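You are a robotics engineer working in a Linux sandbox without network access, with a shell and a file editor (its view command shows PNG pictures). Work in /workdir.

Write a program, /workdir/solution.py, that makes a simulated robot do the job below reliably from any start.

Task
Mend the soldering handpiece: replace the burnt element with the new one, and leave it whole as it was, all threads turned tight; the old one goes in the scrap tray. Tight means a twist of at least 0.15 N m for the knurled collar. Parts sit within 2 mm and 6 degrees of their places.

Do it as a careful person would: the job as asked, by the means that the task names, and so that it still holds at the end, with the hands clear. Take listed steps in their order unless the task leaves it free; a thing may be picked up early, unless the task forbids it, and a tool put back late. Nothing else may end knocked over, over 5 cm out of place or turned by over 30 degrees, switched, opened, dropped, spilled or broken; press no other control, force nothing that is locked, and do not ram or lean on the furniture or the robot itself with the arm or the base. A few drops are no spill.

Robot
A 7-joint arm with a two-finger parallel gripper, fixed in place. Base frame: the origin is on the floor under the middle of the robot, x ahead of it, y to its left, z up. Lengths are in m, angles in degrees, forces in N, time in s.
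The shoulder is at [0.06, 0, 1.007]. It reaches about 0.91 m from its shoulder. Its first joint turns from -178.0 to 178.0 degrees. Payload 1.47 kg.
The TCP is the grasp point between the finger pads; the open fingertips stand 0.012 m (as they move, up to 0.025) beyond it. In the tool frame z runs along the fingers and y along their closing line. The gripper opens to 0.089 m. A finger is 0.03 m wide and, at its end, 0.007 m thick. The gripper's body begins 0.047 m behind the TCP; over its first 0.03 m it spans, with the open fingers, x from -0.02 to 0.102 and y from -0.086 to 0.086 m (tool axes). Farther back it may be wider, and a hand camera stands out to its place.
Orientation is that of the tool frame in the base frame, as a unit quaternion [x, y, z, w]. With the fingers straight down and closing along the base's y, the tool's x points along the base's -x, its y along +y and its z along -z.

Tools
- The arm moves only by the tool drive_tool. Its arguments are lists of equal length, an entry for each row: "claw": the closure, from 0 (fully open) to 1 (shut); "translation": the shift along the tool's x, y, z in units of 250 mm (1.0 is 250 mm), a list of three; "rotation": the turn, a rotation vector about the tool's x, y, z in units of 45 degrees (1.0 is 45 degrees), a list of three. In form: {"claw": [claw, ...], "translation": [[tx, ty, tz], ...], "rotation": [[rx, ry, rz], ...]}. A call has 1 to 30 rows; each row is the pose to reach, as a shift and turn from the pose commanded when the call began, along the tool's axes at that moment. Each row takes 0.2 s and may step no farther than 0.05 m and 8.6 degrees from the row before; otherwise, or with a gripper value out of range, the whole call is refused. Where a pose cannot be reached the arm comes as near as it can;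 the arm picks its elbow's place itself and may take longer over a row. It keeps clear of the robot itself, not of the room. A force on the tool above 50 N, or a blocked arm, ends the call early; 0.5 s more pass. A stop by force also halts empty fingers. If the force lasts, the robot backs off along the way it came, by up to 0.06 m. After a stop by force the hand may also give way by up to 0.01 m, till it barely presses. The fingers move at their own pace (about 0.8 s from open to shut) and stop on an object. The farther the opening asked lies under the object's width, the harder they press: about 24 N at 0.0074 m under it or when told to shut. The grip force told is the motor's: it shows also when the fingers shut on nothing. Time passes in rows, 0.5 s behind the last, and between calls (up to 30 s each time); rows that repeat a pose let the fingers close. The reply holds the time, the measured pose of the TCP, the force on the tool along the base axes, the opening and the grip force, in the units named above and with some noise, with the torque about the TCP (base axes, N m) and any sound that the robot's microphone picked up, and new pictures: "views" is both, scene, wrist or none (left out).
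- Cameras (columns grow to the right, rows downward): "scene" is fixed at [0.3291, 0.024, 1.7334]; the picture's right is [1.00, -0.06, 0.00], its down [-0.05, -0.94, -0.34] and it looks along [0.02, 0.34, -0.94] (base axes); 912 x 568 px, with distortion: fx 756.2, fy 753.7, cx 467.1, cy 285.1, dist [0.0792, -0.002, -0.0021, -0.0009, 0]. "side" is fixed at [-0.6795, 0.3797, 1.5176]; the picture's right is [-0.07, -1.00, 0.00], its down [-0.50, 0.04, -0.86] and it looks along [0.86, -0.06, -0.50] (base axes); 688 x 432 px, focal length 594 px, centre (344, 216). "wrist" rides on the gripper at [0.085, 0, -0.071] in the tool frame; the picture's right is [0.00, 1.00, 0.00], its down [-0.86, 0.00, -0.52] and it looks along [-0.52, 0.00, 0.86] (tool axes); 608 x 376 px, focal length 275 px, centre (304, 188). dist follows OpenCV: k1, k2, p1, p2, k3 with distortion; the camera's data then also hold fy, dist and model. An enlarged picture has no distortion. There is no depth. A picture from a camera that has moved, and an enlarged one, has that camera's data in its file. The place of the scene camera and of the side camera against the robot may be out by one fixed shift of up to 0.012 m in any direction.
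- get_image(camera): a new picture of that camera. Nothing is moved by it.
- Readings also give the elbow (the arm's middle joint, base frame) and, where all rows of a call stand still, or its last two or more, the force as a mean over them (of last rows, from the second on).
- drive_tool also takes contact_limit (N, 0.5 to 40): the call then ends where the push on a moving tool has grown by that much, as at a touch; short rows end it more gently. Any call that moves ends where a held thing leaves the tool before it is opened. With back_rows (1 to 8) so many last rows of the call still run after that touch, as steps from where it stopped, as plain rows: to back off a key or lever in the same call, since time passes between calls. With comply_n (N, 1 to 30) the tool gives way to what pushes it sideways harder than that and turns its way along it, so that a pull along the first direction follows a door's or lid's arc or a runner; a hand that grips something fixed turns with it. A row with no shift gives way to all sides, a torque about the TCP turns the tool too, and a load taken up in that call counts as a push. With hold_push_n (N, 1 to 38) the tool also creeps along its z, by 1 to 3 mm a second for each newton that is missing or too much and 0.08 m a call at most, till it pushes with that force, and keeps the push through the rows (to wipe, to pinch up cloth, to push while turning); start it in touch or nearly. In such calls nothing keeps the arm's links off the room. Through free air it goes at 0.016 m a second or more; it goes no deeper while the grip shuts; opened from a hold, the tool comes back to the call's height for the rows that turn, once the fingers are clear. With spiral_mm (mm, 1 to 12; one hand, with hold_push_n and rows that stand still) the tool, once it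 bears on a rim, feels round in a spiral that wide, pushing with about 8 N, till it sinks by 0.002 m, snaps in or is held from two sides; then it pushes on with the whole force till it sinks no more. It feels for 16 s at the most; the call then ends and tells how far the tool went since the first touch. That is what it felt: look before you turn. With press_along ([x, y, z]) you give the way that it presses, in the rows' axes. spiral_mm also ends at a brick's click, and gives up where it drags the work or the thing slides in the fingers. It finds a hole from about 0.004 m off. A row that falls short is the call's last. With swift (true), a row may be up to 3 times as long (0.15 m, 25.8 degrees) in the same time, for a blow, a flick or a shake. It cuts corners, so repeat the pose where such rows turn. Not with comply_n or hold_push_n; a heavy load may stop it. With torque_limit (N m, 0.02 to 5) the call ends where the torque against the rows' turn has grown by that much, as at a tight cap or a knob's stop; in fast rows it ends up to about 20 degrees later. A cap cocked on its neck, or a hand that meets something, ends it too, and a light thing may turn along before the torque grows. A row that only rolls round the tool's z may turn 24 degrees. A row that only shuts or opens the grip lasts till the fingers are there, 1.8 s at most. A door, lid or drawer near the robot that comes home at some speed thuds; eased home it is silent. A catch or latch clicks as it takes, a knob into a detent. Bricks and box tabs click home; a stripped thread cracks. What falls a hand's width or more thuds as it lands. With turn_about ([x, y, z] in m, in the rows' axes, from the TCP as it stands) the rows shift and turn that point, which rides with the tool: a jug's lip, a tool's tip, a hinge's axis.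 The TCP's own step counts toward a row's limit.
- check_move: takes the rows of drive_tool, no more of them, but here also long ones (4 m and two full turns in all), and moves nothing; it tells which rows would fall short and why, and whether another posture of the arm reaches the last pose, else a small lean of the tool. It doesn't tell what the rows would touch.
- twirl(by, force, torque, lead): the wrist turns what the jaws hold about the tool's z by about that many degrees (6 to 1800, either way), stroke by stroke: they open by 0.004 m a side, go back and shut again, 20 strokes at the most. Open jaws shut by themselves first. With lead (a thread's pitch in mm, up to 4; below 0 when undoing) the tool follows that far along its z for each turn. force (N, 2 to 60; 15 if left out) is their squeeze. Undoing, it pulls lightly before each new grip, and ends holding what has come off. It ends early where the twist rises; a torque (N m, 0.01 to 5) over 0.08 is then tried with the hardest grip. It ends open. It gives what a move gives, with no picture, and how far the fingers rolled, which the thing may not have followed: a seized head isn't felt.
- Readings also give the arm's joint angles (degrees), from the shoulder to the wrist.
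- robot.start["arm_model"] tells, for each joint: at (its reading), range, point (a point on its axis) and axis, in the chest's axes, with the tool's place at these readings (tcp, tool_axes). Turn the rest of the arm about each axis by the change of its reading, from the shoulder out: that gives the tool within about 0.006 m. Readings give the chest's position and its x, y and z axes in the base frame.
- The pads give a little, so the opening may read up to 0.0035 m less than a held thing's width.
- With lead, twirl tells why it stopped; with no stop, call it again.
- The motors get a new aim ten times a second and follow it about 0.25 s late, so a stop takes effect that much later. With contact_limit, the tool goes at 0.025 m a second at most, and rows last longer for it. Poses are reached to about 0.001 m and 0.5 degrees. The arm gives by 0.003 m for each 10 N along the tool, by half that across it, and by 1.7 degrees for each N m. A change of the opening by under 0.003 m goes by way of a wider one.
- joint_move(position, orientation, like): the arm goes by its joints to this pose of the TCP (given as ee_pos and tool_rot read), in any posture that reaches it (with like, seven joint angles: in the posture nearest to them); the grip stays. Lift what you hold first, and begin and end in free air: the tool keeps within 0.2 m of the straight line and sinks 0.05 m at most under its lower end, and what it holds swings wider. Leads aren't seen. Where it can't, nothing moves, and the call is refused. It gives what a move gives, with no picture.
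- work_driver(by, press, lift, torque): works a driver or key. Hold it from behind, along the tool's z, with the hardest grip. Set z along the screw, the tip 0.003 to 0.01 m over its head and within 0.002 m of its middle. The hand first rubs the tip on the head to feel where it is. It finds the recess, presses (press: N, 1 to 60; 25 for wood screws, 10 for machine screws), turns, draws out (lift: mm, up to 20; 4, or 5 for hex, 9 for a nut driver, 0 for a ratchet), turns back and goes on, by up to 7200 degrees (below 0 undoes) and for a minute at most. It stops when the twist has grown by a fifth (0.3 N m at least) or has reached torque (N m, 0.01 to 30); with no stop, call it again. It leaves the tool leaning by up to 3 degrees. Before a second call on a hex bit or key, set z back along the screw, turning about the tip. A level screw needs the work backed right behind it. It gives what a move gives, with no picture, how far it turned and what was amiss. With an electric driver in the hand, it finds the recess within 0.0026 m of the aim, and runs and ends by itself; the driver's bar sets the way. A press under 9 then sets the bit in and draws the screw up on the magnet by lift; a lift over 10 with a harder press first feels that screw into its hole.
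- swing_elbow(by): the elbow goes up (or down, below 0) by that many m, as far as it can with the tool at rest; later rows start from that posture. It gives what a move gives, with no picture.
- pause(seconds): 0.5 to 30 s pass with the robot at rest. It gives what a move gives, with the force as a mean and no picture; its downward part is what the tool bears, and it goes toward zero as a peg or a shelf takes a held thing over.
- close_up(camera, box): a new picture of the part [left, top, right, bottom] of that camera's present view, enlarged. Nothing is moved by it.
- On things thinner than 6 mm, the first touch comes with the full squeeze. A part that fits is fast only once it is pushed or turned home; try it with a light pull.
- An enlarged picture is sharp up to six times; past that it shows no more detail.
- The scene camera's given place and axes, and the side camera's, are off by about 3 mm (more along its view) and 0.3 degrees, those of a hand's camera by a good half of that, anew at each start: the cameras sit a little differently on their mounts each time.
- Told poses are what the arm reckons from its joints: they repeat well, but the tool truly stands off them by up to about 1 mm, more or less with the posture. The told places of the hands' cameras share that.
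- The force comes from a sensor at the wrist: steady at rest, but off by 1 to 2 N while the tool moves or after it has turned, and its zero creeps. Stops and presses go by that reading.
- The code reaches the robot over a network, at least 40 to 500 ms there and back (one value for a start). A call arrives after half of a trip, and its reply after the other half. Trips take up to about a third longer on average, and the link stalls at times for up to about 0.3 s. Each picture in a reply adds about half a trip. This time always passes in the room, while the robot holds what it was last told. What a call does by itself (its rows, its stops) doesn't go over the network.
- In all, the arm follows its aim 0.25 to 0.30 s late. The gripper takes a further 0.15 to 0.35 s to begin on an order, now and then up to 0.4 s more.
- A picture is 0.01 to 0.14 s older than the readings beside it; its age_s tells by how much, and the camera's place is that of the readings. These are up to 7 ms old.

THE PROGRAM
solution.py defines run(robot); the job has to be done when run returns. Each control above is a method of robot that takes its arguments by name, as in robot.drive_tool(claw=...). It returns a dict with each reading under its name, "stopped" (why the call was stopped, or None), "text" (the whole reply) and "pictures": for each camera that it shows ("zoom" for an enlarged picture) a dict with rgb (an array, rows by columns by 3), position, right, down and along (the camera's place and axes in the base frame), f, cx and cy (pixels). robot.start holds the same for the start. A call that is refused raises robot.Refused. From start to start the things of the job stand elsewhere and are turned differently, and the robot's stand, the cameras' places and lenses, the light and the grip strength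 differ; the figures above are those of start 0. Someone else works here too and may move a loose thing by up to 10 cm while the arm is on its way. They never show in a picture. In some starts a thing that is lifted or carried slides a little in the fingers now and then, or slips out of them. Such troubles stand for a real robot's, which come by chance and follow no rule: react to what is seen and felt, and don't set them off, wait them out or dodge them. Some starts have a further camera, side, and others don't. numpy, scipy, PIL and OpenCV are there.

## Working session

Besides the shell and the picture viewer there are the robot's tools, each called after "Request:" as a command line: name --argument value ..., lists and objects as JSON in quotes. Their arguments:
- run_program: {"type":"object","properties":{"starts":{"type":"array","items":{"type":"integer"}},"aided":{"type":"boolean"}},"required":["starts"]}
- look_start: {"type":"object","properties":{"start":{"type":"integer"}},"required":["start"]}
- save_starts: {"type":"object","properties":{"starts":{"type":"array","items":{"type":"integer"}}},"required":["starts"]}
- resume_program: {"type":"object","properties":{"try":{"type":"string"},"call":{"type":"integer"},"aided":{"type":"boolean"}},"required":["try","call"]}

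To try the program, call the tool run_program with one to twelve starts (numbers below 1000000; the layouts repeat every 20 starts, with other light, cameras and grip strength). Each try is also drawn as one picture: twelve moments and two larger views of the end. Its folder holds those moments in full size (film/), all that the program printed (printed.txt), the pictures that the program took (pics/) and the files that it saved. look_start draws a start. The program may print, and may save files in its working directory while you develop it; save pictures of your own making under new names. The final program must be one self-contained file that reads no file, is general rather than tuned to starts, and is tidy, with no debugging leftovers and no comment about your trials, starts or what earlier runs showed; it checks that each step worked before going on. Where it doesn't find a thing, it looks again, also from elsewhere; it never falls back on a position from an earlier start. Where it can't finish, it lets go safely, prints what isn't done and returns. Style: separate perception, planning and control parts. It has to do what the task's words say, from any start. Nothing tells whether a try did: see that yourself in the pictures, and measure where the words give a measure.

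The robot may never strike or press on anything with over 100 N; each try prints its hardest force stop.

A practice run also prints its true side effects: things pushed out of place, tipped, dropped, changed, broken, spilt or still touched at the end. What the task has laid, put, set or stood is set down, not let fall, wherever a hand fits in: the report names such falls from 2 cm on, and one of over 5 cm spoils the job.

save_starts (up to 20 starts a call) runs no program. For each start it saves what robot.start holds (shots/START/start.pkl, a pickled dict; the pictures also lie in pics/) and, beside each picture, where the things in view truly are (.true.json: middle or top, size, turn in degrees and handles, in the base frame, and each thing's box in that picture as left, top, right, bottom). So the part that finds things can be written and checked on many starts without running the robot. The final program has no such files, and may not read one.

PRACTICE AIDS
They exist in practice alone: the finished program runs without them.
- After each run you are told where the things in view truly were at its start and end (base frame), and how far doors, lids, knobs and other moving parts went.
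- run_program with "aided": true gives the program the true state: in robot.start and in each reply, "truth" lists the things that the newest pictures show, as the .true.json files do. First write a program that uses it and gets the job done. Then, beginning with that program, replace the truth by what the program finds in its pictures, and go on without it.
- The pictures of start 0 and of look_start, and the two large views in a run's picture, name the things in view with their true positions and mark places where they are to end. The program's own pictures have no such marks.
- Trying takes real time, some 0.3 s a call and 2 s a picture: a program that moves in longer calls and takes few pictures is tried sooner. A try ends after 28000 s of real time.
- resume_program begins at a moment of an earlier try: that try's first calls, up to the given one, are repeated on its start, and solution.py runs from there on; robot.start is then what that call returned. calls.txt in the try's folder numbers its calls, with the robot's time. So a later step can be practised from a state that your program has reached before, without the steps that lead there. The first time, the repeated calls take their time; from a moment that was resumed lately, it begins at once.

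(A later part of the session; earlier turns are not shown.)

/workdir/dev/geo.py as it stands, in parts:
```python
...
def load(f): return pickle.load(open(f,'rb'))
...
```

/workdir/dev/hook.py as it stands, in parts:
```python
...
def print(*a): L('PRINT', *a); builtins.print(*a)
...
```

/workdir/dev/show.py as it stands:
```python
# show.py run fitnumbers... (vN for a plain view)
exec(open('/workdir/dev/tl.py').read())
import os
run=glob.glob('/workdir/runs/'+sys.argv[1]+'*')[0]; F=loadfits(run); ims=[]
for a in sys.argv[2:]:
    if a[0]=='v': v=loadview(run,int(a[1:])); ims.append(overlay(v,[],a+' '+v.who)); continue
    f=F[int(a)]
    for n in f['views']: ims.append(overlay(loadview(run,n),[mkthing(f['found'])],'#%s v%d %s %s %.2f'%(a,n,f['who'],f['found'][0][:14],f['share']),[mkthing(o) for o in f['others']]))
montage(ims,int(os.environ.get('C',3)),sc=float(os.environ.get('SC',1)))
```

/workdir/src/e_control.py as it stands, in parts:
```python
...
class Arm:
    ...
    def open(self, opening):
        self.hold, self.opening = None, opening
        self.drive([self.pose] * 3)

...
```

```bash
cd /workdir; grep -v "^\[[0-9]* [0-9]*s\]    [a-z_<]* [0-9]* tip" runs/011_start23/log.txt | cut -c1-210 | head -70; grep -A14 ">> pick barrel" runs/011_start23/log.txt | cut -c1-220
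```

```text
[2 6s] FIT#0 find_tray<search_handpiece tray [2] share 0.85 at [569.68 491.49 705.36] moved [1.03 5.3  0.  ] 0.3deg tilt 0.0  0.1s
[8 11s] FIT#1 search_handpiece<survey hp:soldering bit,barrel,collar [3, 7] share 0.77 at [460.55 546.17 740.71] moved [-10.05 -19.96  35.35] 0.0deg tilt 0.0  1.1s
[10 16s] FIT#2 measure_handpiece<survey hp:burnt element,soldering bit,barrel,collar [8] share 0.83 at [461.93 546.97 741.08] moved [1.38 0.8  0.37] 0.0deg tilt 0.0  0.7s
[12 21s] FIT#3 measure_handpiece<survey hp:burnt element,soldering bit,barrel,collar [9] share 0.84 at [463.87 545.92 737.69] moved [ 3.32 -0.25 -3.03] 0.0deg tilt 0.0  0.8s
[14 25s] FIT#4 measure_handpiece<survey hp:burnt element,soldering bit,barrel,collar [10] share 0.82 at [466.08 546.75 739.57] moved [ 5.53  0.58 -1.14] 0.0deg tilt 0.0  0.5s
[17 35s] FIT#5 measure_handpiece<survey hp:burnt element,soldering bit,barrel,collar [11] share 0.91 at [462.74 549.16 738.15] moved [ 2.19  2.99 -2.56] 0.0deg tilt 0.0  0.8s
[19 39s] FIT#6 measure_handpiece<survey hp:burnt element,soldering bit,barrel,collar [12] share 0.81 at [463.72 550.59 739.2 ] moved [ 3.17  4.42 -1.52] 0.0deg tilt 0.0  0.7s
[19 39s] CAL [463.66 547.69 852.06] mount [ 1.83  0.96 -0.98]
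[19 39s]    resid [-0.01  0.71 -2.47]
[19 39s]    resid [ 0.02 -0.27  0.92]
[19 39s]    resid [ 0.08 -0.11  0.52]
[19 39s]    resid [-0.08 -0.25  0.45]
[19 39s]    resid [-0.04 -0.23  0.96]
[25 51s] FIT#7 find_loose_things<survey holder [13, 14, 15] share 0.48 at [463.66 547.69 740.06] moved [0. 0. 0.] 4.8deg tilt 0.0  0.4s
[25 51s] FIT#8 find_tray<clearest tray [13] share 0.89 at [565.8  480.06 740.06] moved [ 4.55 -0.59  0.  ] 0.0deg tilt 0.0  0.0s
[25 51s] FIT#9 find_tray<clearest tray [14] share 0.93 at [565.53 479.06 740.06] moved [2.7  1.68 0.  ] 0.2deg tilt 0.0  0.1s
[25 51s] FIT#10 find_tray<clearest tray [15] share 0.94 at [566.64 480.42 740.06] moved [ 0.09 -1.69  0.  ] 0.3deg tilt 0.0  0.1s
[25 51s] FIT#11 find_plate<clearest plate [13] share 0.98 at [361.75 556.87 740.06] moved [-0.52 -0.41  0.  ] 0.8deg tilt 0.0  0.1s
[25 51s] FIT#12 find_plate<clearest plate [13] share 0.78 at [367.48 585.89 740.06] moved [ -2.78 -11.39   0.  ] 0.8deg tilt 0.0  0.1s
[25 51s] FIT#13 find_plate<clearest plate [14] share 0.96 at [361.14 555.76 740.06] moved [-2.7   1.77  0.  ] 0.8deg tilt 0.0  0.1s
[25 51s] FIT#14 find_plate<clearest plate [14] share 0.70 at [366.36 581.96 740.06] moved [ -5.48 -12.03   0.  ] 0.8deg tilt 0.0  0.1s
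[25 51s] FIT#15 find_plate<clearest plate [15] share 0.98 at [362.7  556.26 740.06] moved [-0.87  1.68  0.  ] 0.9deg tilt 0.0  0.1s
[25 51s] FIT#16 find_plate<clearest plate [15] share 0.39 at [677.43 260.46 740.06] moved [ 3.86 -6.12  0.  ] 1.8deg tilt 0.0  0.1s
[29 65s] FIT#17 identify<find_on_post new element [16, 17] share 0.90 at [346.72 479.25 751.96] moved [-0.5   1.36 -0.11] 0.2deg tilt 0.2 TRUTH err [-0.27  0.14 -0.04] tilt 0 0.4s
[29 65s] FIT#18 identify<find_on_post new element [16, 17] share 0.90 at [346.72 479.25 751.96] moved [ -0.5    1.36 -14.11] 0.2deg tilt 0.2 TRUTH err [-0.27  0.14 -0.04] tilt 0 0.3s
[29 65s] >> bring collar seat peg
[29 65s] >> unscrew_collar
[110 250s] >> place collar peg
[116 261s] FIT#19 sight_hold<place collar [20] share 0.85 at [377.54 632.75 780.92] moved [-0.91 -1.26 -0.67] 1.0deg tilt 0.9 TRUTH err [ 0.62 -1.15 -0.08] tilt 1 0.4s
[118 261s] FIT#20 sight_post<place rest [21, 22] share 0.88 at [362.98 556.77 740.06] moved [0.28 0.51 0.  ] 0.0deg tilt 0.0  0.4s
[124 272s] >> locate collar 
[130 282s] FIT#21 identify<find_on_post collar [24, 25] share 0.78 at [378.9  636.65 752.06] moved [ 0.22  1.18 -0.01] 2.6deg tilt 2.6 TRUTH err [ 0.6  -0.55  0.05] tilt 0 1.2s
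[130 282s] FIT#22 identify<find_on_post collar [24, 25] share 0.79 at [378.9  636.65 752.06] moved [  0.22   1.18 -10.01] 2.6deg tilt 2.6 TRUTH err [ 0.6  -0.55  0.06] tilt 0 0.8s
[130 282s] >> bring barrel seat peg
[130 282s] >> pick barrel peg
[134 293s] FIT#23 sight_part<pick barrel [27] share 0.89 at [464.11 546.42 852.06] moved [ 0.43 -1.17 -0.  ] 0.2deg tilt 0.2 TRUTH err [ 0.08 -0.49  0.06] tilt 0 0.7s
[140 309s] >> place barrel peg
[146 316s] FIT#24 sight_hold<place barrel [29] share 0.88 at [369.6  583.68 788.93] moved [1.35 0.41 1.55] 0.4deg tilt 0.7 TRUTH err [1.51 0.05 1.92] tilt 0 0.3s
[148 316s] FIT#25 sight_post<place rest [30, 31] share 0.86 at [363.03 557.02 740.06] moved [0.05 0.25 0.  ] 0.1deg tilt 0.0  0.5s
[154 327s] >> locate barrel 
[158 333s] FIT#26 identify<find_on_post barrel [33, 34] share 0.91 at [367.88 583.32 752.15] moved [-0.28  0.24  0.09] 0.2deg tilt 0.2 TRUTH err [ 0.93 -0.58  0.15] tilt 0 0.9s
[158 333s] FIT#27 identify<find_on_post barrel [33, 34] share 0.91 at [367.88 583.32 752.15] moved [-0.28  0.24 -9.91] 0.2deg tilt 0.2 TRUTH err [ 0.93 -0.58  0.15] tilt 0 0.6s
[158 333s] FIT#28 identify<find_on_post barrel [33, 34] share 0.80 at [367.95 583.39 753.56] moved [ -0.13   0.44 -18.51] 0.5deg tilt 0.5 TRUTH err [ 1.08 -0.39  1.55] tilt 0 0.6s
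[158 333s] >> bring soldering bit seat peg
[158 333s] >> pick soldering bit peg
[165 347s] FIT#29 sight_part<pick soldering bit [36] share 0.26 at [463.1  550.42 882.07] moved [-0.17  3.15  0.  ] 1.2deg tilt 1.2 TRUTH err [ 96.49 -33.17 110.06] tilt 0 0.3s
[165 347s] PRINT Trying again: the soldering bit is not where it was.
[165 347s] >> let_go
[167 350s] >> locate soldering bit 
[172 358s] FIT#30 identify<find_on_post soldering bit [38, 39] share 0.26 at [353.51 537.28 759.85] moved [-1.34  4.14  7.53] 7.7deg tilt 7.7 TRUTH err [-10.5  -49.   -12.41] tilt 0 0.5s
[172 358s] FIT#31 identify<find_on_post soldering bit [38, 39] share 0.25 at [353.54 537.21 760.44] moved [-1.3   4.27 -7.86] 7.5deg tilt 7.5 TRUTH err [-10.46 -48.87 -11.79] tilt 0 0.2s
[176 368s] FIT#32 identify<find_on_post soldering bit [40, 41] share 0.48 at [463.95 548.3  873.12] moved [ 0.84  2.35 -9.01] 3.7deg tilt 3.7 TRUTH err [ 97.5  -33.96 101.06] tilt 0 0.5s
[176 368s] FIT#33 identify<find_on_post soldering bit [40, 41] share 0.52 at [464.31 550.66 885.18] moved [  0.51   5.08 -10.96] 4.3deg tilt 4.3 TRUTH err [ 97.17 -31.23 113.1 ] tilt 0 0.3s
[176 368s] FIT#34 identify<find_on_post soldering bit [40, 41] share 0.52 at [465.97 550.99 899.14] moved [  1.63   5.15 -10.99] 4.0deg tilt 4.0 TRUTH err [ 98.29 -31.17 127.07] tilt 0 0.2s
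[176 368s] Traceback (most recent call last):
  File "solution.py", line 1645, in run
    _run0(_S['robot'])
    ~~~~~^^^^^^^^^^^^^
  File "solution.py", line 1567, in run
    Mender(robot).mend()
    ~~~~~~~~~~~~~~~~~~^^
  File "solution.py", line 1398, in mend
    self.bring(part, seat, peg)
    ~~~~~~~~~~^^^^^^^^^^^^^^^^^
  File "solution.py", line 1632, in w
    return f(self, *a, **k)
  File "solution.py", line 1416, in bring
    self.scout.locate(part, [site, origin])
    ~~~~~~~~~~~~~~~~~^^^^^^^^^^^^^^^^^^^^^^
  File "solution.py", line 1632, in w
[130 282s] >> pick barrel peg
[131 286s]    open<pick 2 tip [342.9 635.3 847.9] F [1.2, -0.6, 0.8] Mz 0.06 w 0.0288 q [ 54  50  34  72 -60  70 -78] 
[132 293s]    travel<approach 29 tip [463.7 548.  958.2] F [0.0, 0.1, -0.1] Mz -0.01 w 0.0288 q [ 34  35  29  74 -19  64  14] 
[134 293s] FIT#23 sight_part<pick barrel [27] share 0.89 at [464.11 546.42 852.06] moved [ 0.43 -1.17 -0.  ] 0.2deg tilt 0.2 TRUTH err [ 0.08 -0.49  0.06] tilt 0 0.7s
[135 295s]    settle<reach_down 2 tip [463.7 545.8 958.3] F [0.3, 0.3, -0.2] Mz 0.0 w 0.0288 q [ 34  34  29  74 -19  64  14] 
[136 296s]    settle<reach_down 2 tip [464.5 547.2 958.6] F [0.2, 0.2, 0.5] Mz 0.0 w 0.0288 q [ 34  34  29  74 -20  63  14] 
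[137 297s]    settle<reach_down 2 tip [463.5 545.8 957.1] F [0.0, 0.1, -0.2] Mz 0.0 w 0.0288 q [ 34  34  29  74 -19  64  14] 
[138 302s]    feel<reach_down 18 tip [465.  546.2 888.1] F [-0.1, -0.2, 0.3] Mz 0.0 w 0.0288 q [ 34  37  27  82 -21  54  15] 
[139 303s]    open<grip 2 tip [464.1 546.7 888.6] F [-1.1, 1.2, 0.1] Mz 0.02 w 0.0144 q [ 34  37  27  82 -21  54  15] 
[140 309s]    feel<lift 24 tip [464.6 547.1 982.3] F [0.2, 0.0, -0.9] Mz 0.0 w 0.014 q [ 35  34  28  70 -18  68  13] 
[140 309s] >> place barrel peg
[141 312s]    travel<approach 12 tip [367.8 582.8 879.6] F [-0.2, -0.1, -0.5] Mz 0.0 w 0.014 q [ 38  34  32  89 -23  51  16] 
[143 314s]    settle<approach 5 tip [368.5 583.  823.7] F [0.0, 0.1, -0.2] Mz 0.0 w 0.014 q [ 39  38  29  92 -26  44  18] 
[144 315s]    settle<approach 2 tip [368.3 582.9 822.6] F [0.3, -0.1, -0.3] Mz 0.01 w 0.014 q [ 39  38  29  92 -26  44  18] 
[145 316s]    settle<approach 2 tip [368.3 583.9 823.5] F [0.1, -0.2, -0.7] Mz 0.01 w 0.014 q [ 39  38  29  92 -26  44  18] 
```

```bash
cd /workdir && grep -v "^\[[0-9]* [0-9]*s\]    [a-z_<]* [0-9]* tip" runs/011_start0/log.txt | grep -v "identify.*share 0.[0-5]" | cut -c1-200 | sed -n 1,100p
```

```text
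[2 6s] FIT#0 find_tray<search_handpiece tray [2] share 0.91 at [521.98 282.16 737.05] moved [ 0.05 -0.52  0.  ] 0.6deg tilt 0.0  0.2s
[8 11s] FIT#1 search_handpiece<survey hp:soldering bit,barrel,collar [3, 7] share 0.40 at [684.66 347.78 716.26] moved [-13.22  -4.87 -20.79] 0.0deg tilt 0.0  1.0s
[9 11s] FIT#2 search_handpiece<survey hp:soldering bit,barrel,collar [4, 8] share 0.15 at [495.3  330.02 714.82] moved [-32.58  21.37 -22.23] 0.0deg tilt 0.0  0.9s
[10 11s] FIT#3 search_handpiece<survey hp:soldering bit,barrel,collar [5, 9] share 0.79 at [427.33 372.41 740.02] moved [-0.55  1.76  2.97] 0.0deg tilt 0.0  1.0s
[12 18s] FIT#4 measure_handpiece<survey hp:burnt element,soldering bit,barrel,collar [10] share 0.84 at [428.04 371.79 741.61] moved [ 0.71 -0.62  1.59] 0.0deg tilt 0.0  0.5s
[14 23s] FIT#5 measure_handpiece<survey hp:burnt element,soldering bit,barrel,collar [11] share 0.87 at [427.83 370.76 742.23] moved [ 0.5  -1.65  2.21] 0.0deg tilt 0.0  1.0s
[16 28s] FIT#6 measure_handpiece<survey hp:burnt element,soldering bit,barrel,collar [12] share 0.79 at [428.8  368.8  739.54] moved [ 1.47 -3.62 -0.48] 0.0deg tilt 0.0  0.5s
[19 38s] FIT#7 measure_handpiece<survey hp:burnt element,soldering bit,barrel,collar [13] share 0.87 at [429.47 372.31 741.31] moved [ 2.14 -0.11  1.29] 0.0deg tilt 0.0  0.8s
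[21 43s] FIT#8 measure_handpiece<survey hp:burnt element,soldering bit,barrel,collar [14] share 0.78 at [430.78 369.78 741.99] moved [ 3.44 -2.63  1.97] 0.0deg tilt 0.0  0.6s
[21 43s] CAL [428.96 370.91 852.14] mount [-0.4   1.5   1.19]
[21 43s]    resid [ 0.23  0.03 -0.22]
[21 43s]    resid [ 0.44 -0.12 -0.9 ]
[21 43s]    resid [-0.62 -0.66  1.73]
[21 43s]    resid [0.03 0.27 0.17]
[21 43s]    resid [-0.1   0.46 -0.99]
[27 56s] FIT#9 find_loose_things<survey holder [15, 16, 17] share 0.42 at [428.96 370.91 740.14] moved [0. 0. 0.] 0.0deg tilt 0.0  0.4s
[27 56s] FIT#10 find_tray<clearest tray [15] share 0.94 at [521.37 281.32 740.14] moved [6.12 0.43 0.  ] 0.4deg tilt 0.0  0.0s
[27 56s] FIT#11 find_tray<clearest tray [16] share 0.94 at [521.81 279.09 740.14] moved [0.55 0.39 0.  ] 0.4deg tilt 0.0  0.1s
[27 56s] FIT#12 find_tray<clearest tray [17] share 0.91 at [521.88 280.62 740.14] moved [ 1.8  -0.89  0.  ] 0.6deg tilt 0.0  0.1s
[27 56s] FIT#13 find_plate<clearest plate [15] share 0.98 at [295.96 450.87 740.14] moved [3.99 3.26 0.  ] 0.7deg tilt 0.0  0.1s
[27 56s] FIT#14 find_plate<clearest plate [15] share 0.92 at [316.63 467.22 740.14] moved [-7.34 -6.38  0.  ] 0.6deg tilt 0.0  0.1s
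[27 56s] FIT#15 find_plate<clearest plate [16] share 0.96 at [295.95 450.62 740.14] moved [-0.09  7.13  0.  ] 0.7deg tilt 0.0  0.1s
[27 56s] FIT#16 find_plate<clearest plate [16] share 0.36 at [642.4   84.53 740.14] moved [10.36 -0.96  0.  ] 1.7deg tilt 0.0  0.1s
[27 56s] FIT#17 find_plate<clearest plate [17] share 0.97 at [296.54 450.63 740.14] moved [-2.25  2.37  0.  ] 0.7deg tilt 0.0  0.1s
[27 56s] FIT#18 find_plate<clearest plate [17] share 0.47 at [649.84  78.59 740.14] moved [ 13.05 -11.67   0.  ] 1.3deg tilt 0.0  0.1s
[31 70s] FIT#19 identify<find_on_post new element [18, 19] share 0.87 at [233.1  401.94 751.65] moved [-0.47  0.9  -0.49] 0.3deg tilt 0.3 TRUTH err [ 1.28 -0.05 -0.36] tilt 0 0.5s
[31 70s] FIT#20 identify<find_on_post new element [18, 19] share 0.88 at [233.13 401.95 752.12] moved [ -0.47   0.91 -14.02] 0.3deg tilt 0.3 TRUTH err [ 1.29 -0.05  0.12] tilt 0 0.4s
[31 70s] >> bring collar seat peg
[31 70s] >> unscrew_collar
[116 276s] >> place collar peg
[118 280s] FIT#21 find_plate<find_again plate [21] share 0.54 at [297.06 452.77 740.14] moved [2.61 0.03 0.  ] 0.6deg tilt 0.0  0.2s
[118 280s] FIT#22 find_plate<find_again plate [21] share 0.50 at [263.14 426.58 740.14] moved [6.7  3.83 0.  ] 0.3deg tilt 0.0  0.1s
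[120 287s] FIT#23 find_plate<find_again plate [22] share 0.98 at [295.25 452.04 740.14] moved [3.66 3.27 0.  ] 0.6deg tilt 0.0  0.2s
[120 287s] FIT#24 find_plate<find_again plate [22] share 0.86 at [321.33 472.74 740.14] moved [-2.26 -2.03  0.  ] 0.5deg tilt 0.0  0.1s
[126 297s] FIT#25 sight_hold<place collar [24] share 0.89 at [356.66 501.08 779.65] moved [-0.27  0.04 -1.48] 0.4deg tilt 0.4 TRUTH err [ 1.66 -0.98 -2.35] tilt 1 0.5s
[128 297s] FIT#26 sight_post<place rest [25, 26] share 0.80 at [297.74 451.38 740.14] moved [ 2.49 -0.66  0.  ] 0.2deg tilt 0.0  0.4s
[133 308s] >> locate collar 
[137 312s] FIT#27 identify<find_on_post collar [28, 29] share 0.67 at [360.86 501.49 752.25] moved [0.12 0.2  0.1 ] 3.0deg tilt 3.0 TRUTH err [ 1.68 -0.88  0.24] tilt 0 1.1s
[137 312s] FIT#28 identify<find_on_post collar [28, 29] share 0.67 at [360.78 501.51 752.19] moved [ 0.08  0.21 -9.95] 2.9deg tilt 2.9 TRUTH err [ 1.65 -0.87  0.18] tilt 0 0.8s
[137 312s] >> bring barrel seat peg
[137 312s] >> pick barrel peg
[142 323s] FIT#29 sight_part<pick barrel [31] share 0.92 at [430.61 370.55 852.14] moved [ 1.55 -0.3  -0.  ] 0.2deg tilt 0.2 TRUTH err [ 1.51 -0.39  0.14] tilt 0 0.6s
[146 337s] >> place barrel peg
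[150 343s] FIT#30 sight_hold<place barrel [33] share 0.83 at [319.48 467.01 787.26] moved [ 0.36 -0.62 -0.06] 0.4deg tilt 0.6 TRUTH err [ 1.55 -0.67  0.25] tilt 0 0.3s
[152 343s] FIT#31 sight_post<place rest [34, 35] share 0.67 at [297.   452.03 740.14] moved [-0.74  0.65  0.  ] 0.1deg tilt 0.0  0.6s
[158 356s] >> locate barrel 
[162 361s] FIT#32 identify<find_on_post barrel [37, 38] share 0.90 at [317.44 468.55 752.39] moved [-0.37  0.02  0.25] 0.3deg tilt 0.3 TRUTH err [ 1.59 -0.46  0.39] tilt 0 0.7s
[162 361s] FIT#33 identify<find_on_post barrel [37, 38] share 0.90 at [317.44 468.55 752.39] moved [-0.37  0.02 -9.75] 0.3deg tilt 0.3 TRUTH err [ 1.59 -0.46  0.39] tilt 0 0.4s
[162 361s] FIT#34 identify<find_on_post barrel [37, 38] share 0.75 at [317.53 468.69 753.89] moved [ -0.22   0.37 -18.25] 0.5deg tilt 0.5 TRUTH err [ 1.74 -0.11  1.89] tilt 0 0.5s
[162 361s] >> bring soldering bit seat peg
[162 361s] >> pick soldering bit peg
[167 370s] FIT#35 sight_part<pick soldering bit [40] share 0.94 at [428.96 370.89 882.14] moved [ 0.37 -0.09  0.  ] 0.8deg tilt 0.8 TRUTH err [ 1.33 -0.18  0.14] tilt 0 0.3s
[170 379s] >> place soldering bit peg
[176 387s] FIT#36 sight_hold<place soldering bit [42] share 0.89 at [276.93 435.41 782.12] moved [ 0.61 -0.28 -0.32] 0.7deg tilt 0.7 TRUTH err [ 2.15 -0.35  0.11] tilt 0 0.2s
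[178 387s] FIT#37 sight_post<place rest [43, 44] share 0.53 at [296.74 452.29 740.14] moved [-0.27  0.26  0.  ] 0.1deg tilt 0.0  0.6s
[178 387s] PRINT Trying again: the rest is not where it was.
[178 387s] >> let_go
[181 395s] >> locate soldering bit 
[185 400s] FIT#38 identify<find_on_post soldering bit [46, 47] share 0.83 at [274.16 434.02 749.7 ] moved [-1.84 -1.72 -2.43] 0.5deg tilt 0.5 TRUTH err [ 0.21 -1.19 -2.3 ] tilt 0 0.4s
[185 400s] FIT#39 identify<find_on_post soldering bit [46, 47] share 0.69 at [273.96 433.79 750.82] moved [ -1.57  -1.43 -17.33] 1.2deg tilt 1.2 TRUTH err [ 0.48 -0.89 -1.19] tilt 0 0.3s
[185 400s] >> bring burnt element seat scrap
[185 400s] >> pick burnt element scrap
[192 414s] FIT#40 sight_part<pick burnt element [49] share 0.76 at [429.03 371.2  840.14] moved [-0.31  0.38  0.  ] 0.6deg tilt 0.6 TRUTH err [0.65 0.29 0.14] tilt 0 0.3s
[196 422s] >> place burnt element scrap
[201 433s] FIT#41 sight_hold<place burnt element [51] share 0.85 at [479.92 291.71 768.  ] moved [-7.94  2.42 -1.59] 0.5deg tilt 90.2 TRUTH err [-7.17  1.04 -2.14] tilt 89 0.2s
[204 440s] >> locate burnt element 
[208 446s] FIT#42 identify<locate burnt element [53, 54] share 0.79 at [488.8  290.35 749.76] moved [ 8.69 -1.91 -3.84] 1.6deg tilt 91.9 TRUTH err [ 0.68 -0.37  0.57] tilt 92 0.4s
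[208 446s] >> bring new element peg seat
[208 446s] >> pick new element seat
[213 453s] FIT#43 sight_part<pick new element [56] share 0.84 at [233.41 402.38 752.12] moved [-0.2  -1.16 -0.  ] 0.2deg tilt 0.2 TRUTH err [1.47 0.29 0.12] tilt 0 0.5s
[217 463s] >> place new element seat
[220 467s] FIT#44 sight_hold<place new element [58] share 0.94 at [430.12 370.37 869.83] moved [1.95 0.14 2.29] 1.3deg tilt 1.3 TRUTH err [ 2.88 -0.49  2.82] tilt 0 0.2s
[221 467s] FIT#45 sight_post<place hp: [59] share 0.77 at [428.69 370.57 740.14] moved [-0.27 -0.34  0.  ] 0.0deg tilt 0.0  0.3s
[227 480s] >> locate new element 
[231 486s] FIT#46 identify<find_on_post new element [61, 62] share 0.91 at [428.62 370.68 839.07] moved [-0.26 -0.3  -1.06] 0.2deg tilt 0.2 TRUTH err [ 0.7  -0.39 -0.93] tilt 0 0.4s
[231 486s] FIT#47 identify<find_on_post new element [61, 62] share 0.91 at [428.62 370.68 839.07] moved [ -0.26  -0.3  -13.06] 0.2deg tilt 0.2 TRUTH err [ 0.7  -0.39 -0.93] tilt 0 0.3s
[231 486s] >> bring soldering bit peg seat
[231 486s] >> pick soldering bit seat
[238 498s] FIT#48 sight_part<pick soldering bit [64] share 0.84 at [274.16 434.42 749.7 ] moved [-0.06  0.74  0.  ] 0.7deg tilt 0.2 TRUTH err [ 0.15 -0.46 -2.3 ] tilt 0 0.3s
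[242 510s] >> place soldering bit seat
[248 517s] FIT#49 sight_hold<place soldering bit [66] share 0.87 at [430.64 370.06 928.49] moved [ 1.85 -0.42  3.31] 1.3deg tilt 1.7 TRUTH err [ 2.42 -1.16  1.48] tilt 0 0.2s
[249 517s] FIT#50 sight_post<place hp:new element [67] share 0.80 at [429.07 370.36 740.14] moved [ 0.11 -0.56  0.  ] 0.0deg tilt 0.0  0.4s
[254 529s] >> locate soldering bit 
[258 536s] FIT#51 identify<find_on_post soldering bit [69, 70] share 0.94 at [428.16 370.73 881.63] moved [-0.75 -0.21 -0.51] 0.1deg tilt 0.1 TRUTH err [ 1.21 -0.29 -0.37] tilt 0 0.5s
[258 536s] FIT#52 identify<find_on_post soldering bit [69, 70] share 0.94 at [428.16 370.73 881.63] moved [ -0.75  -0.21 -14.51] 0.1deg tilt 0.1 TRUTH err [ 1.21 -0.29 -0.37] tilt 0 0.3s
[258 536s] >> bring barrel peg seat
[258 536s] >> pick barrel seat
[262 543s] FIT#54 sight_part<pick barrel [72] share 0.86 at [317.27 468.44 752.39] moved [-0.14 -0.04  0.  ] 0.1deg tilt 0.3 TRUTH err [ 1.45 -0.5   0.39] tilt 0 0.5s
[265 552s] >> place barrel seat
[268 556s] FIT#55 sight_hold<place barrel [74] share 0.92 at [429.46 371.09 950.2 ] moved [ 0.52 -0.23 -0.53] 0.0deg tilt 0.1 TRUTH err [ 1.4  -0.94  0.19] tilt 0 0.3s
[269 556s] FIT#56 sight_post<place hp:new element,soldering bit [75] share 0.81 at [428.51 370.95 740.14] moved [-0.45  0.04  0.  ] 0.0deg tilt 0.0  0.4s
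[274 574s] >> locate barrel 
[278 580s] FIT#57 identify<find_on_post barrel [77, 78] share 0.90 at [427.8  370.65 851.32] moved [-1.   -0.35 -0.82] 0.3deg tilt 0.3 TRUTH err [ 0.96 -0.44 -0.68] tilt 0 0.5s
[278 580s] FIT#58 identify<find_on_post barrel [77, 78] share 0.90 at [427.8  370.65 851.32] moved [ -1.    -0.35 -17.61] 0.3deg tilt 0.3 TRUTH err [ 0.96 -0.44 -0.68] tilt 0 0.2s
[278 580s] >> bring collar peg seat
[278 580s] >> pick collar seat
[286 599s] FIT#63 sight_part<pick collar [80] share 0.90 at [360.09 501.68 752.2 ] moved [-0.13 -0.49  0.  ] 1.0deg tilt 3.8 TRUTH err [ 0.83 -0.78  0.18] tilt 0 0.4s
[292 613s] >> place collar seat
[296 619s] FIT#64 sight_hold<place collar [82] share 0.82 at [428.75 371.21 948.82] moved [ 0.18  0.14 -2.29] 0.9deg tilt 1.1 TRUTH err [ 0.69 -0.65 -2.18] tilt 3 0.3s
[297 619s] FIT#65 sight_post<place hp:new element,soldering bit,barrel [83] share 0.77 at [428.18 370.06 740.14] moved [-0.78 -0.85  0.  ] 0.0deg tilt 0.0  0.3s
```

```bash
cd /workdir && python3 - <<'E'
import pickle
for n in range(26,37):
    P=pickle.load(open(f'runs/011_start23/v{n:03d}.pkl','rb')); print(n,P['who'],[(k[:6],t['centre'],t['tilt'],t['yaw']) for k,t in P['truth'].items() if 'bit' in k or 'barrel' in k])
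E
python3 dev/show.py 011_start23 23 24 26 29 19 21 7 && cp m.png m0.png;  python3 dev/show.py 011_start0 21 31 37 41 44 45 49 50 64 65;  grep -v "^\[[0-9]* [0-9]*s\]    [a-z_<]* [0-9]* tip" runs/011_start0/log.txt | tail -22 | cut -c1-200; grep "insert\|hole" runs/011_start0/log.txt | cut -c1-250
```

```text
26 wide<review [('copper', [0.463, 0.548, 0.91], 0, -48.0), ('steel ', [0.464, 0.547, 0.885], 0, -48.0)]
27 zoom<sight_part [('copper', [0.463, 0.548, 0.91], 0, -48.0), ('steel ', [0.464, 0.547, 0.885], 0, -48.0)]
28 wide<review [('copper', [0.368, 0.582, 0.873], 3, -39.0), ('steel ', [0.368, 0.583, 0.876], 0, -39.0)]
29 zoom<sight_hold [('copper', [0.369, 0.584, 0.817], 2, -39.0), ('steel ', [0.368, 0.584, 0.82], 0, -39.0)]
30 wide<sight_post [('copper', [0.369, 0.584, 0.817], 2, -39.0), ('steel ', [0.368, 0.584, 0.82], 0, -39.0)]
31 zoom<sight_post [('copper', [0.369, 0.584, 0.817], 2, -39.0), ('steel ', [0.368, 0.584, 0.82], 0, -39.0)]
32 wide<review [('copper', [0.367, 0.584, 0.8], 0, -39.0), ('steel ', [0.367, 0.584, 0.785], 0, -39.0)]
33 zoom<two_looks [('copper', [0.367, 0.584, 0.8], 0, -39.0), ('steel ', [0.367, 0.584, 0.785], 0, -39.0)]
34 zoom<two_looks [('copper', [0.367, 0.584, 0.8], 0, -39.0), ('steel ', [0.367, 0.584, 0.785], 0, -39.0)]
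35 wide<review [('copper', [0.367, 0.584, 0.8], 0, -39.0), ('steel ', [0.367, 0.584, 0.785], 0, -39.0)]
36 zoom<sight_part [('copper', [0.367, 0.584, 0.8], 0, -39.0), ('steel ', [0.367, 0.584, 0.785], 0, -39.0)]
[292 613s] >> place collar seat
[296 619s] FIT#64 sight_hold<place collar [82] share 0.82 at [428.75 371.21 948.82] moved [ 0.18  0.14 -2.29] 0.9deg tilt 1.1 TRUTH err [ 0.69 -0.65 -2.18] tilt 3 0.3s
[297 619s] FIT#65 sight_post<place hp:new element,soldering bit,barrel [83] share 0.77 at [428.18 370.06 740.14] moved [-0.78 -0.85  0.  ] 0.0deg tilt 0.0  0.3s
[302 637s] >> locate collar 
[306 641s] FIT#66 identify<find_on_post collar [85, 86] share 0.71 at [428.06 370.38 849.53] moved [-0.81 -0.61 -1.61] 0.9deg tilt 0.9 TRUTH err [ 0.15 -0.7  -1.47] tilt 0 0.4s
[306 641s] FIT#67 identify<find_on_post collar [85, 86] share 0.74 at [428.15 370.38 851.39] moved [ -0.66  -0.59 -16.75] 1.1deg tilt 1.1 TRUTH err [ 0.3  -0.67  0.39] tilt 0 0.3s
[306 641s] FIT#68 identify<find_on_post collar [85, 86] share 0.44 at [428.12 369.65 868.09] moved [ -0.72  -1.43 -17.05] 1.5deg tilt 1.5 TRUTH err [ 0.24 -1.52 17.09] tilt 0 0.3s
[306 641s] FIT#69 identify<find_on_post collar [85, 86] share 0.32 at [428.4  368.61 897.65] moved [-0.53 -2.69 -4.5 ] 2.8deg tilt 2.8 TRUTH err [ 0.43 -2.78 46.64] tilt 0 0.4s
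[306 641s] FIT#70 identify<find_on_post collar [85, 86] share 0.34 at [428.68 368.44 905.5 ] moved [  0.28  -2.39 -13.66] 4.0deg tilt 4.0 TRUTH err [ 1.24 -2.48 54.48] tilt 0 0.4s
[306 641s] FIT#71 identify<find_on_post collar [85, 86] share 0.23 at [428.47 367.45 923.09] moved [ -0.36  -3.99 -13.06] 3.9deg tilt 3.9 TRUTH err [ 0.6  -4.08 72.07] tilt 0 0.4s
[306 641s] >> screw_collar
[366 807s] >> tighten 
[367 808s] twist 0.336
[368 809s] twist 0.309
[369 810s] twist -0.012
[374 818s] FIT#72 identify<find_on_post collar [88, 89] share 0.76 at [431.06 370.31 846.68] moved [ 1.08 -0.66 -4.52] 7.3deg tilt 7.3 TRUTH err [ 2.04 -0.75  1.62] tilt 0 0.4s
[374 818s] FIT#73 identify<find_on_post collar [88, 89] share 0.59 at [428.6  370.   851.78] moved [ -0.06  -0.84 -16.36] 2.2deg tilt 2.2 TRUTH err [ 0.9  -0.93  6.77] tilt 0 0.2s
[374 818s] FIT#74 identify<find_on_post collar [88, 89] share 0.45 at [429.57 370.6  869.24] moved [  0.96  -0.57 -15.91] 3.1deg tilt 3.1 TRUTH err [ 1.92 -0.65 24.22] tilt 0 0.3s
[374 818s] FIT#75 identify<find_on_post collar [88, 89] share 0.34 at [434.78 374.43 902.61] moved [5.85 3.33 0.47] 1.3deg tilt 1.3 TRUTH err [ 6.81  3.25 57.61] tilt 0 0.3s
[374 818s] FIT#76 identify<find_on_post collar [88, 89] share 0.27 at [433.75 375.13 914.13] moved [ 5.64  3.79 -5.07] 6.8deg tilt 6.8 TRUTH err [ 6.6   3.7  69.07] tilt 0 0.4s
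[374 818s] FIT#77 identify<find_on_post collar [88, 89] share 0.22 at [433.62 373.78 927.75] moved [ 5.51  2.01 -8.48] 8.7deg tilt 8.7 TRUTH err [ 6.47  1.93 82.66] tilt 0 0.4s
[374 818s] cpu 52.070635144
[129 300s]    settle<insert 2 tip [361.4 500.8 777.7] F [-0.2, 0.4, 0.2] Mz -0.02 w 0.0275 q [ 40  37  35 104 -64  58 121] 
[130 301s]    settle<insert 2 tip [360.6 500.8 777.1] F [-0.1, 0.3, 0.0] Mz -0.01 w 0.0275 q [ 40  37  35 104 -64  58 121] 
[131 304s]    feel<insert 10 tip [360.7 500.9 759.1] F [-0.1, -0.1, 0.7] Mz 0.0 w 0.0275 q [ 41  39  34 104 -66  57 122] 
[153 346s]    settle<insert 2 tip [316.8 467.8 814.2] F [0.0, -0.3, -0.2] Mz 0.0 w 0.0144 q [  1  29  61 123 -41  36  19] 
[154 347s]    settle<insert 2 tip [318.  468.8 813.3] F [0.1, -0.3, -0.2] Mz 0.01 w 0.0144 q [  2  30  61 123 -41  36  19] 
[155 348s]    settle<insert 2 tip [318.  468.8 813.3] F [0.1, -0.2, -0.3] Mz 0.01 w 0.0144 q [  2  30  61 123 -41  36  19] 
[156 352s]    feel<insert 15 tip [317.1 468.3 788. ] F [0.0, -0.2, 0.2] Mz 0.0 w 0.0144 q [  4  33  57 123 -46  33  22] stopped in row 15: the force on the tool changed by as much as was asked; the commanded po
[222 470s]    settle<insert 2 tip [426.3 370.6 896.8] F [0.1, 0.0, 0.1] Mz 0.0 w 0.0059 q [ -4  10  56 120 -25  48  66] 
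[223 472s]    feel<insert 11 tip [427.5 370.3 892. ] F [0.4, 0.1, -0.5] Mz -0.01 w 0.0059 q [ -4  11  55 120 -26  48  67] stopped in row 5: the force on the tool changed by as much as was asked; the commanded pos
[224 475s]    feel_for_hole<insert 10 tip [427.6 370.4 882.4] F [1.4, -0.4, 0.4] Mz -0.01 w 0.0059 q [ -3  12  54 120 -28  47  68] stopped in row 10: it sank and bears again, or is held from two sides; the commanded pose  heard: snap stopped in row 1
[225 476s]    feel<insert 4 tip [427.7 370.5 882.4] F [1.2, -0.2, 0.8] Mz 0.0 w 0.0059 q [ -3  12  54 120 -28  47  68] stopped in row 3: the force on the tool changed by as much as was asked; the commanded pos
[250 520s]    settle<insert 2 tip [426.  372.  925.5] F [-0.3, -0.1, -0.1] Mz 0.01 w 0.0101 q [  1   9  52 115 -23  56  74] 
[251 521s]    settle<insert 2 tip [426.9 370.7 925.6] F [-0.1, 0.1, -0.2] Mz 0.0 w 0.0101 q [  1   9  52 115 -23  55  74] 
[252 525s]    feel<insert 19 tip [427.1 370.7 893.7] F [0.2, 0.1, 0.3] Mz 0.0 w 0.0101 q [  2  12  50 117 -27  52  78] stopped in row 19: the force on the tool changed by as much as was asked; the commanded po
[270 560s]    settle<insert 2 tip [428.2 371.3 978.2] F [0.3, -0.1, -0.2] Mz 0.01 w 0.0137 q [ -7  -1  53 115  -3  54  18] 
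[271 566s]    feel<insert 30 tip [428.3 371.  919.1] F [-0.1, -0.1, -0.2] Mz 0.0 w 0.0137 q [ -5   4  53 121 -10  44  23] 
[272 570s]    feel<insert 17 tip [428.3 370.7 889.3] F [0.1, 0.2, 0.6] Mz -0.01 w 0.0137 q [ -8   9  56 124 -16  41  28] stopped in row 17: the force on the tool changed by as much as was asked; the commanded po
[298 621s]    settle<insert 2 tip [430.9 366.2 954.2] F [0.2, 0.0, 0.1] Mz -0.01 w 0.0272 q [ 38  19  26  96 -40  84 124] 
[299 628s]    feel<insert 30 tip [431.  366.6 894.4] F [0.0, 0.1, 0.1] Mz 0.0 w 0.0272 q [ 39  23  24 101 -42  78 129] 
[300 633s]    feel<insert 17 tip [431.2 366.9 862.7] F [0.1, 0.2, 0.5] Mz 0.01 w 0.0268 q [ 39  25  24 103 -44  74 132] stopped in row 17: the force on the tool changed by as much as was asked; the commanded po
```

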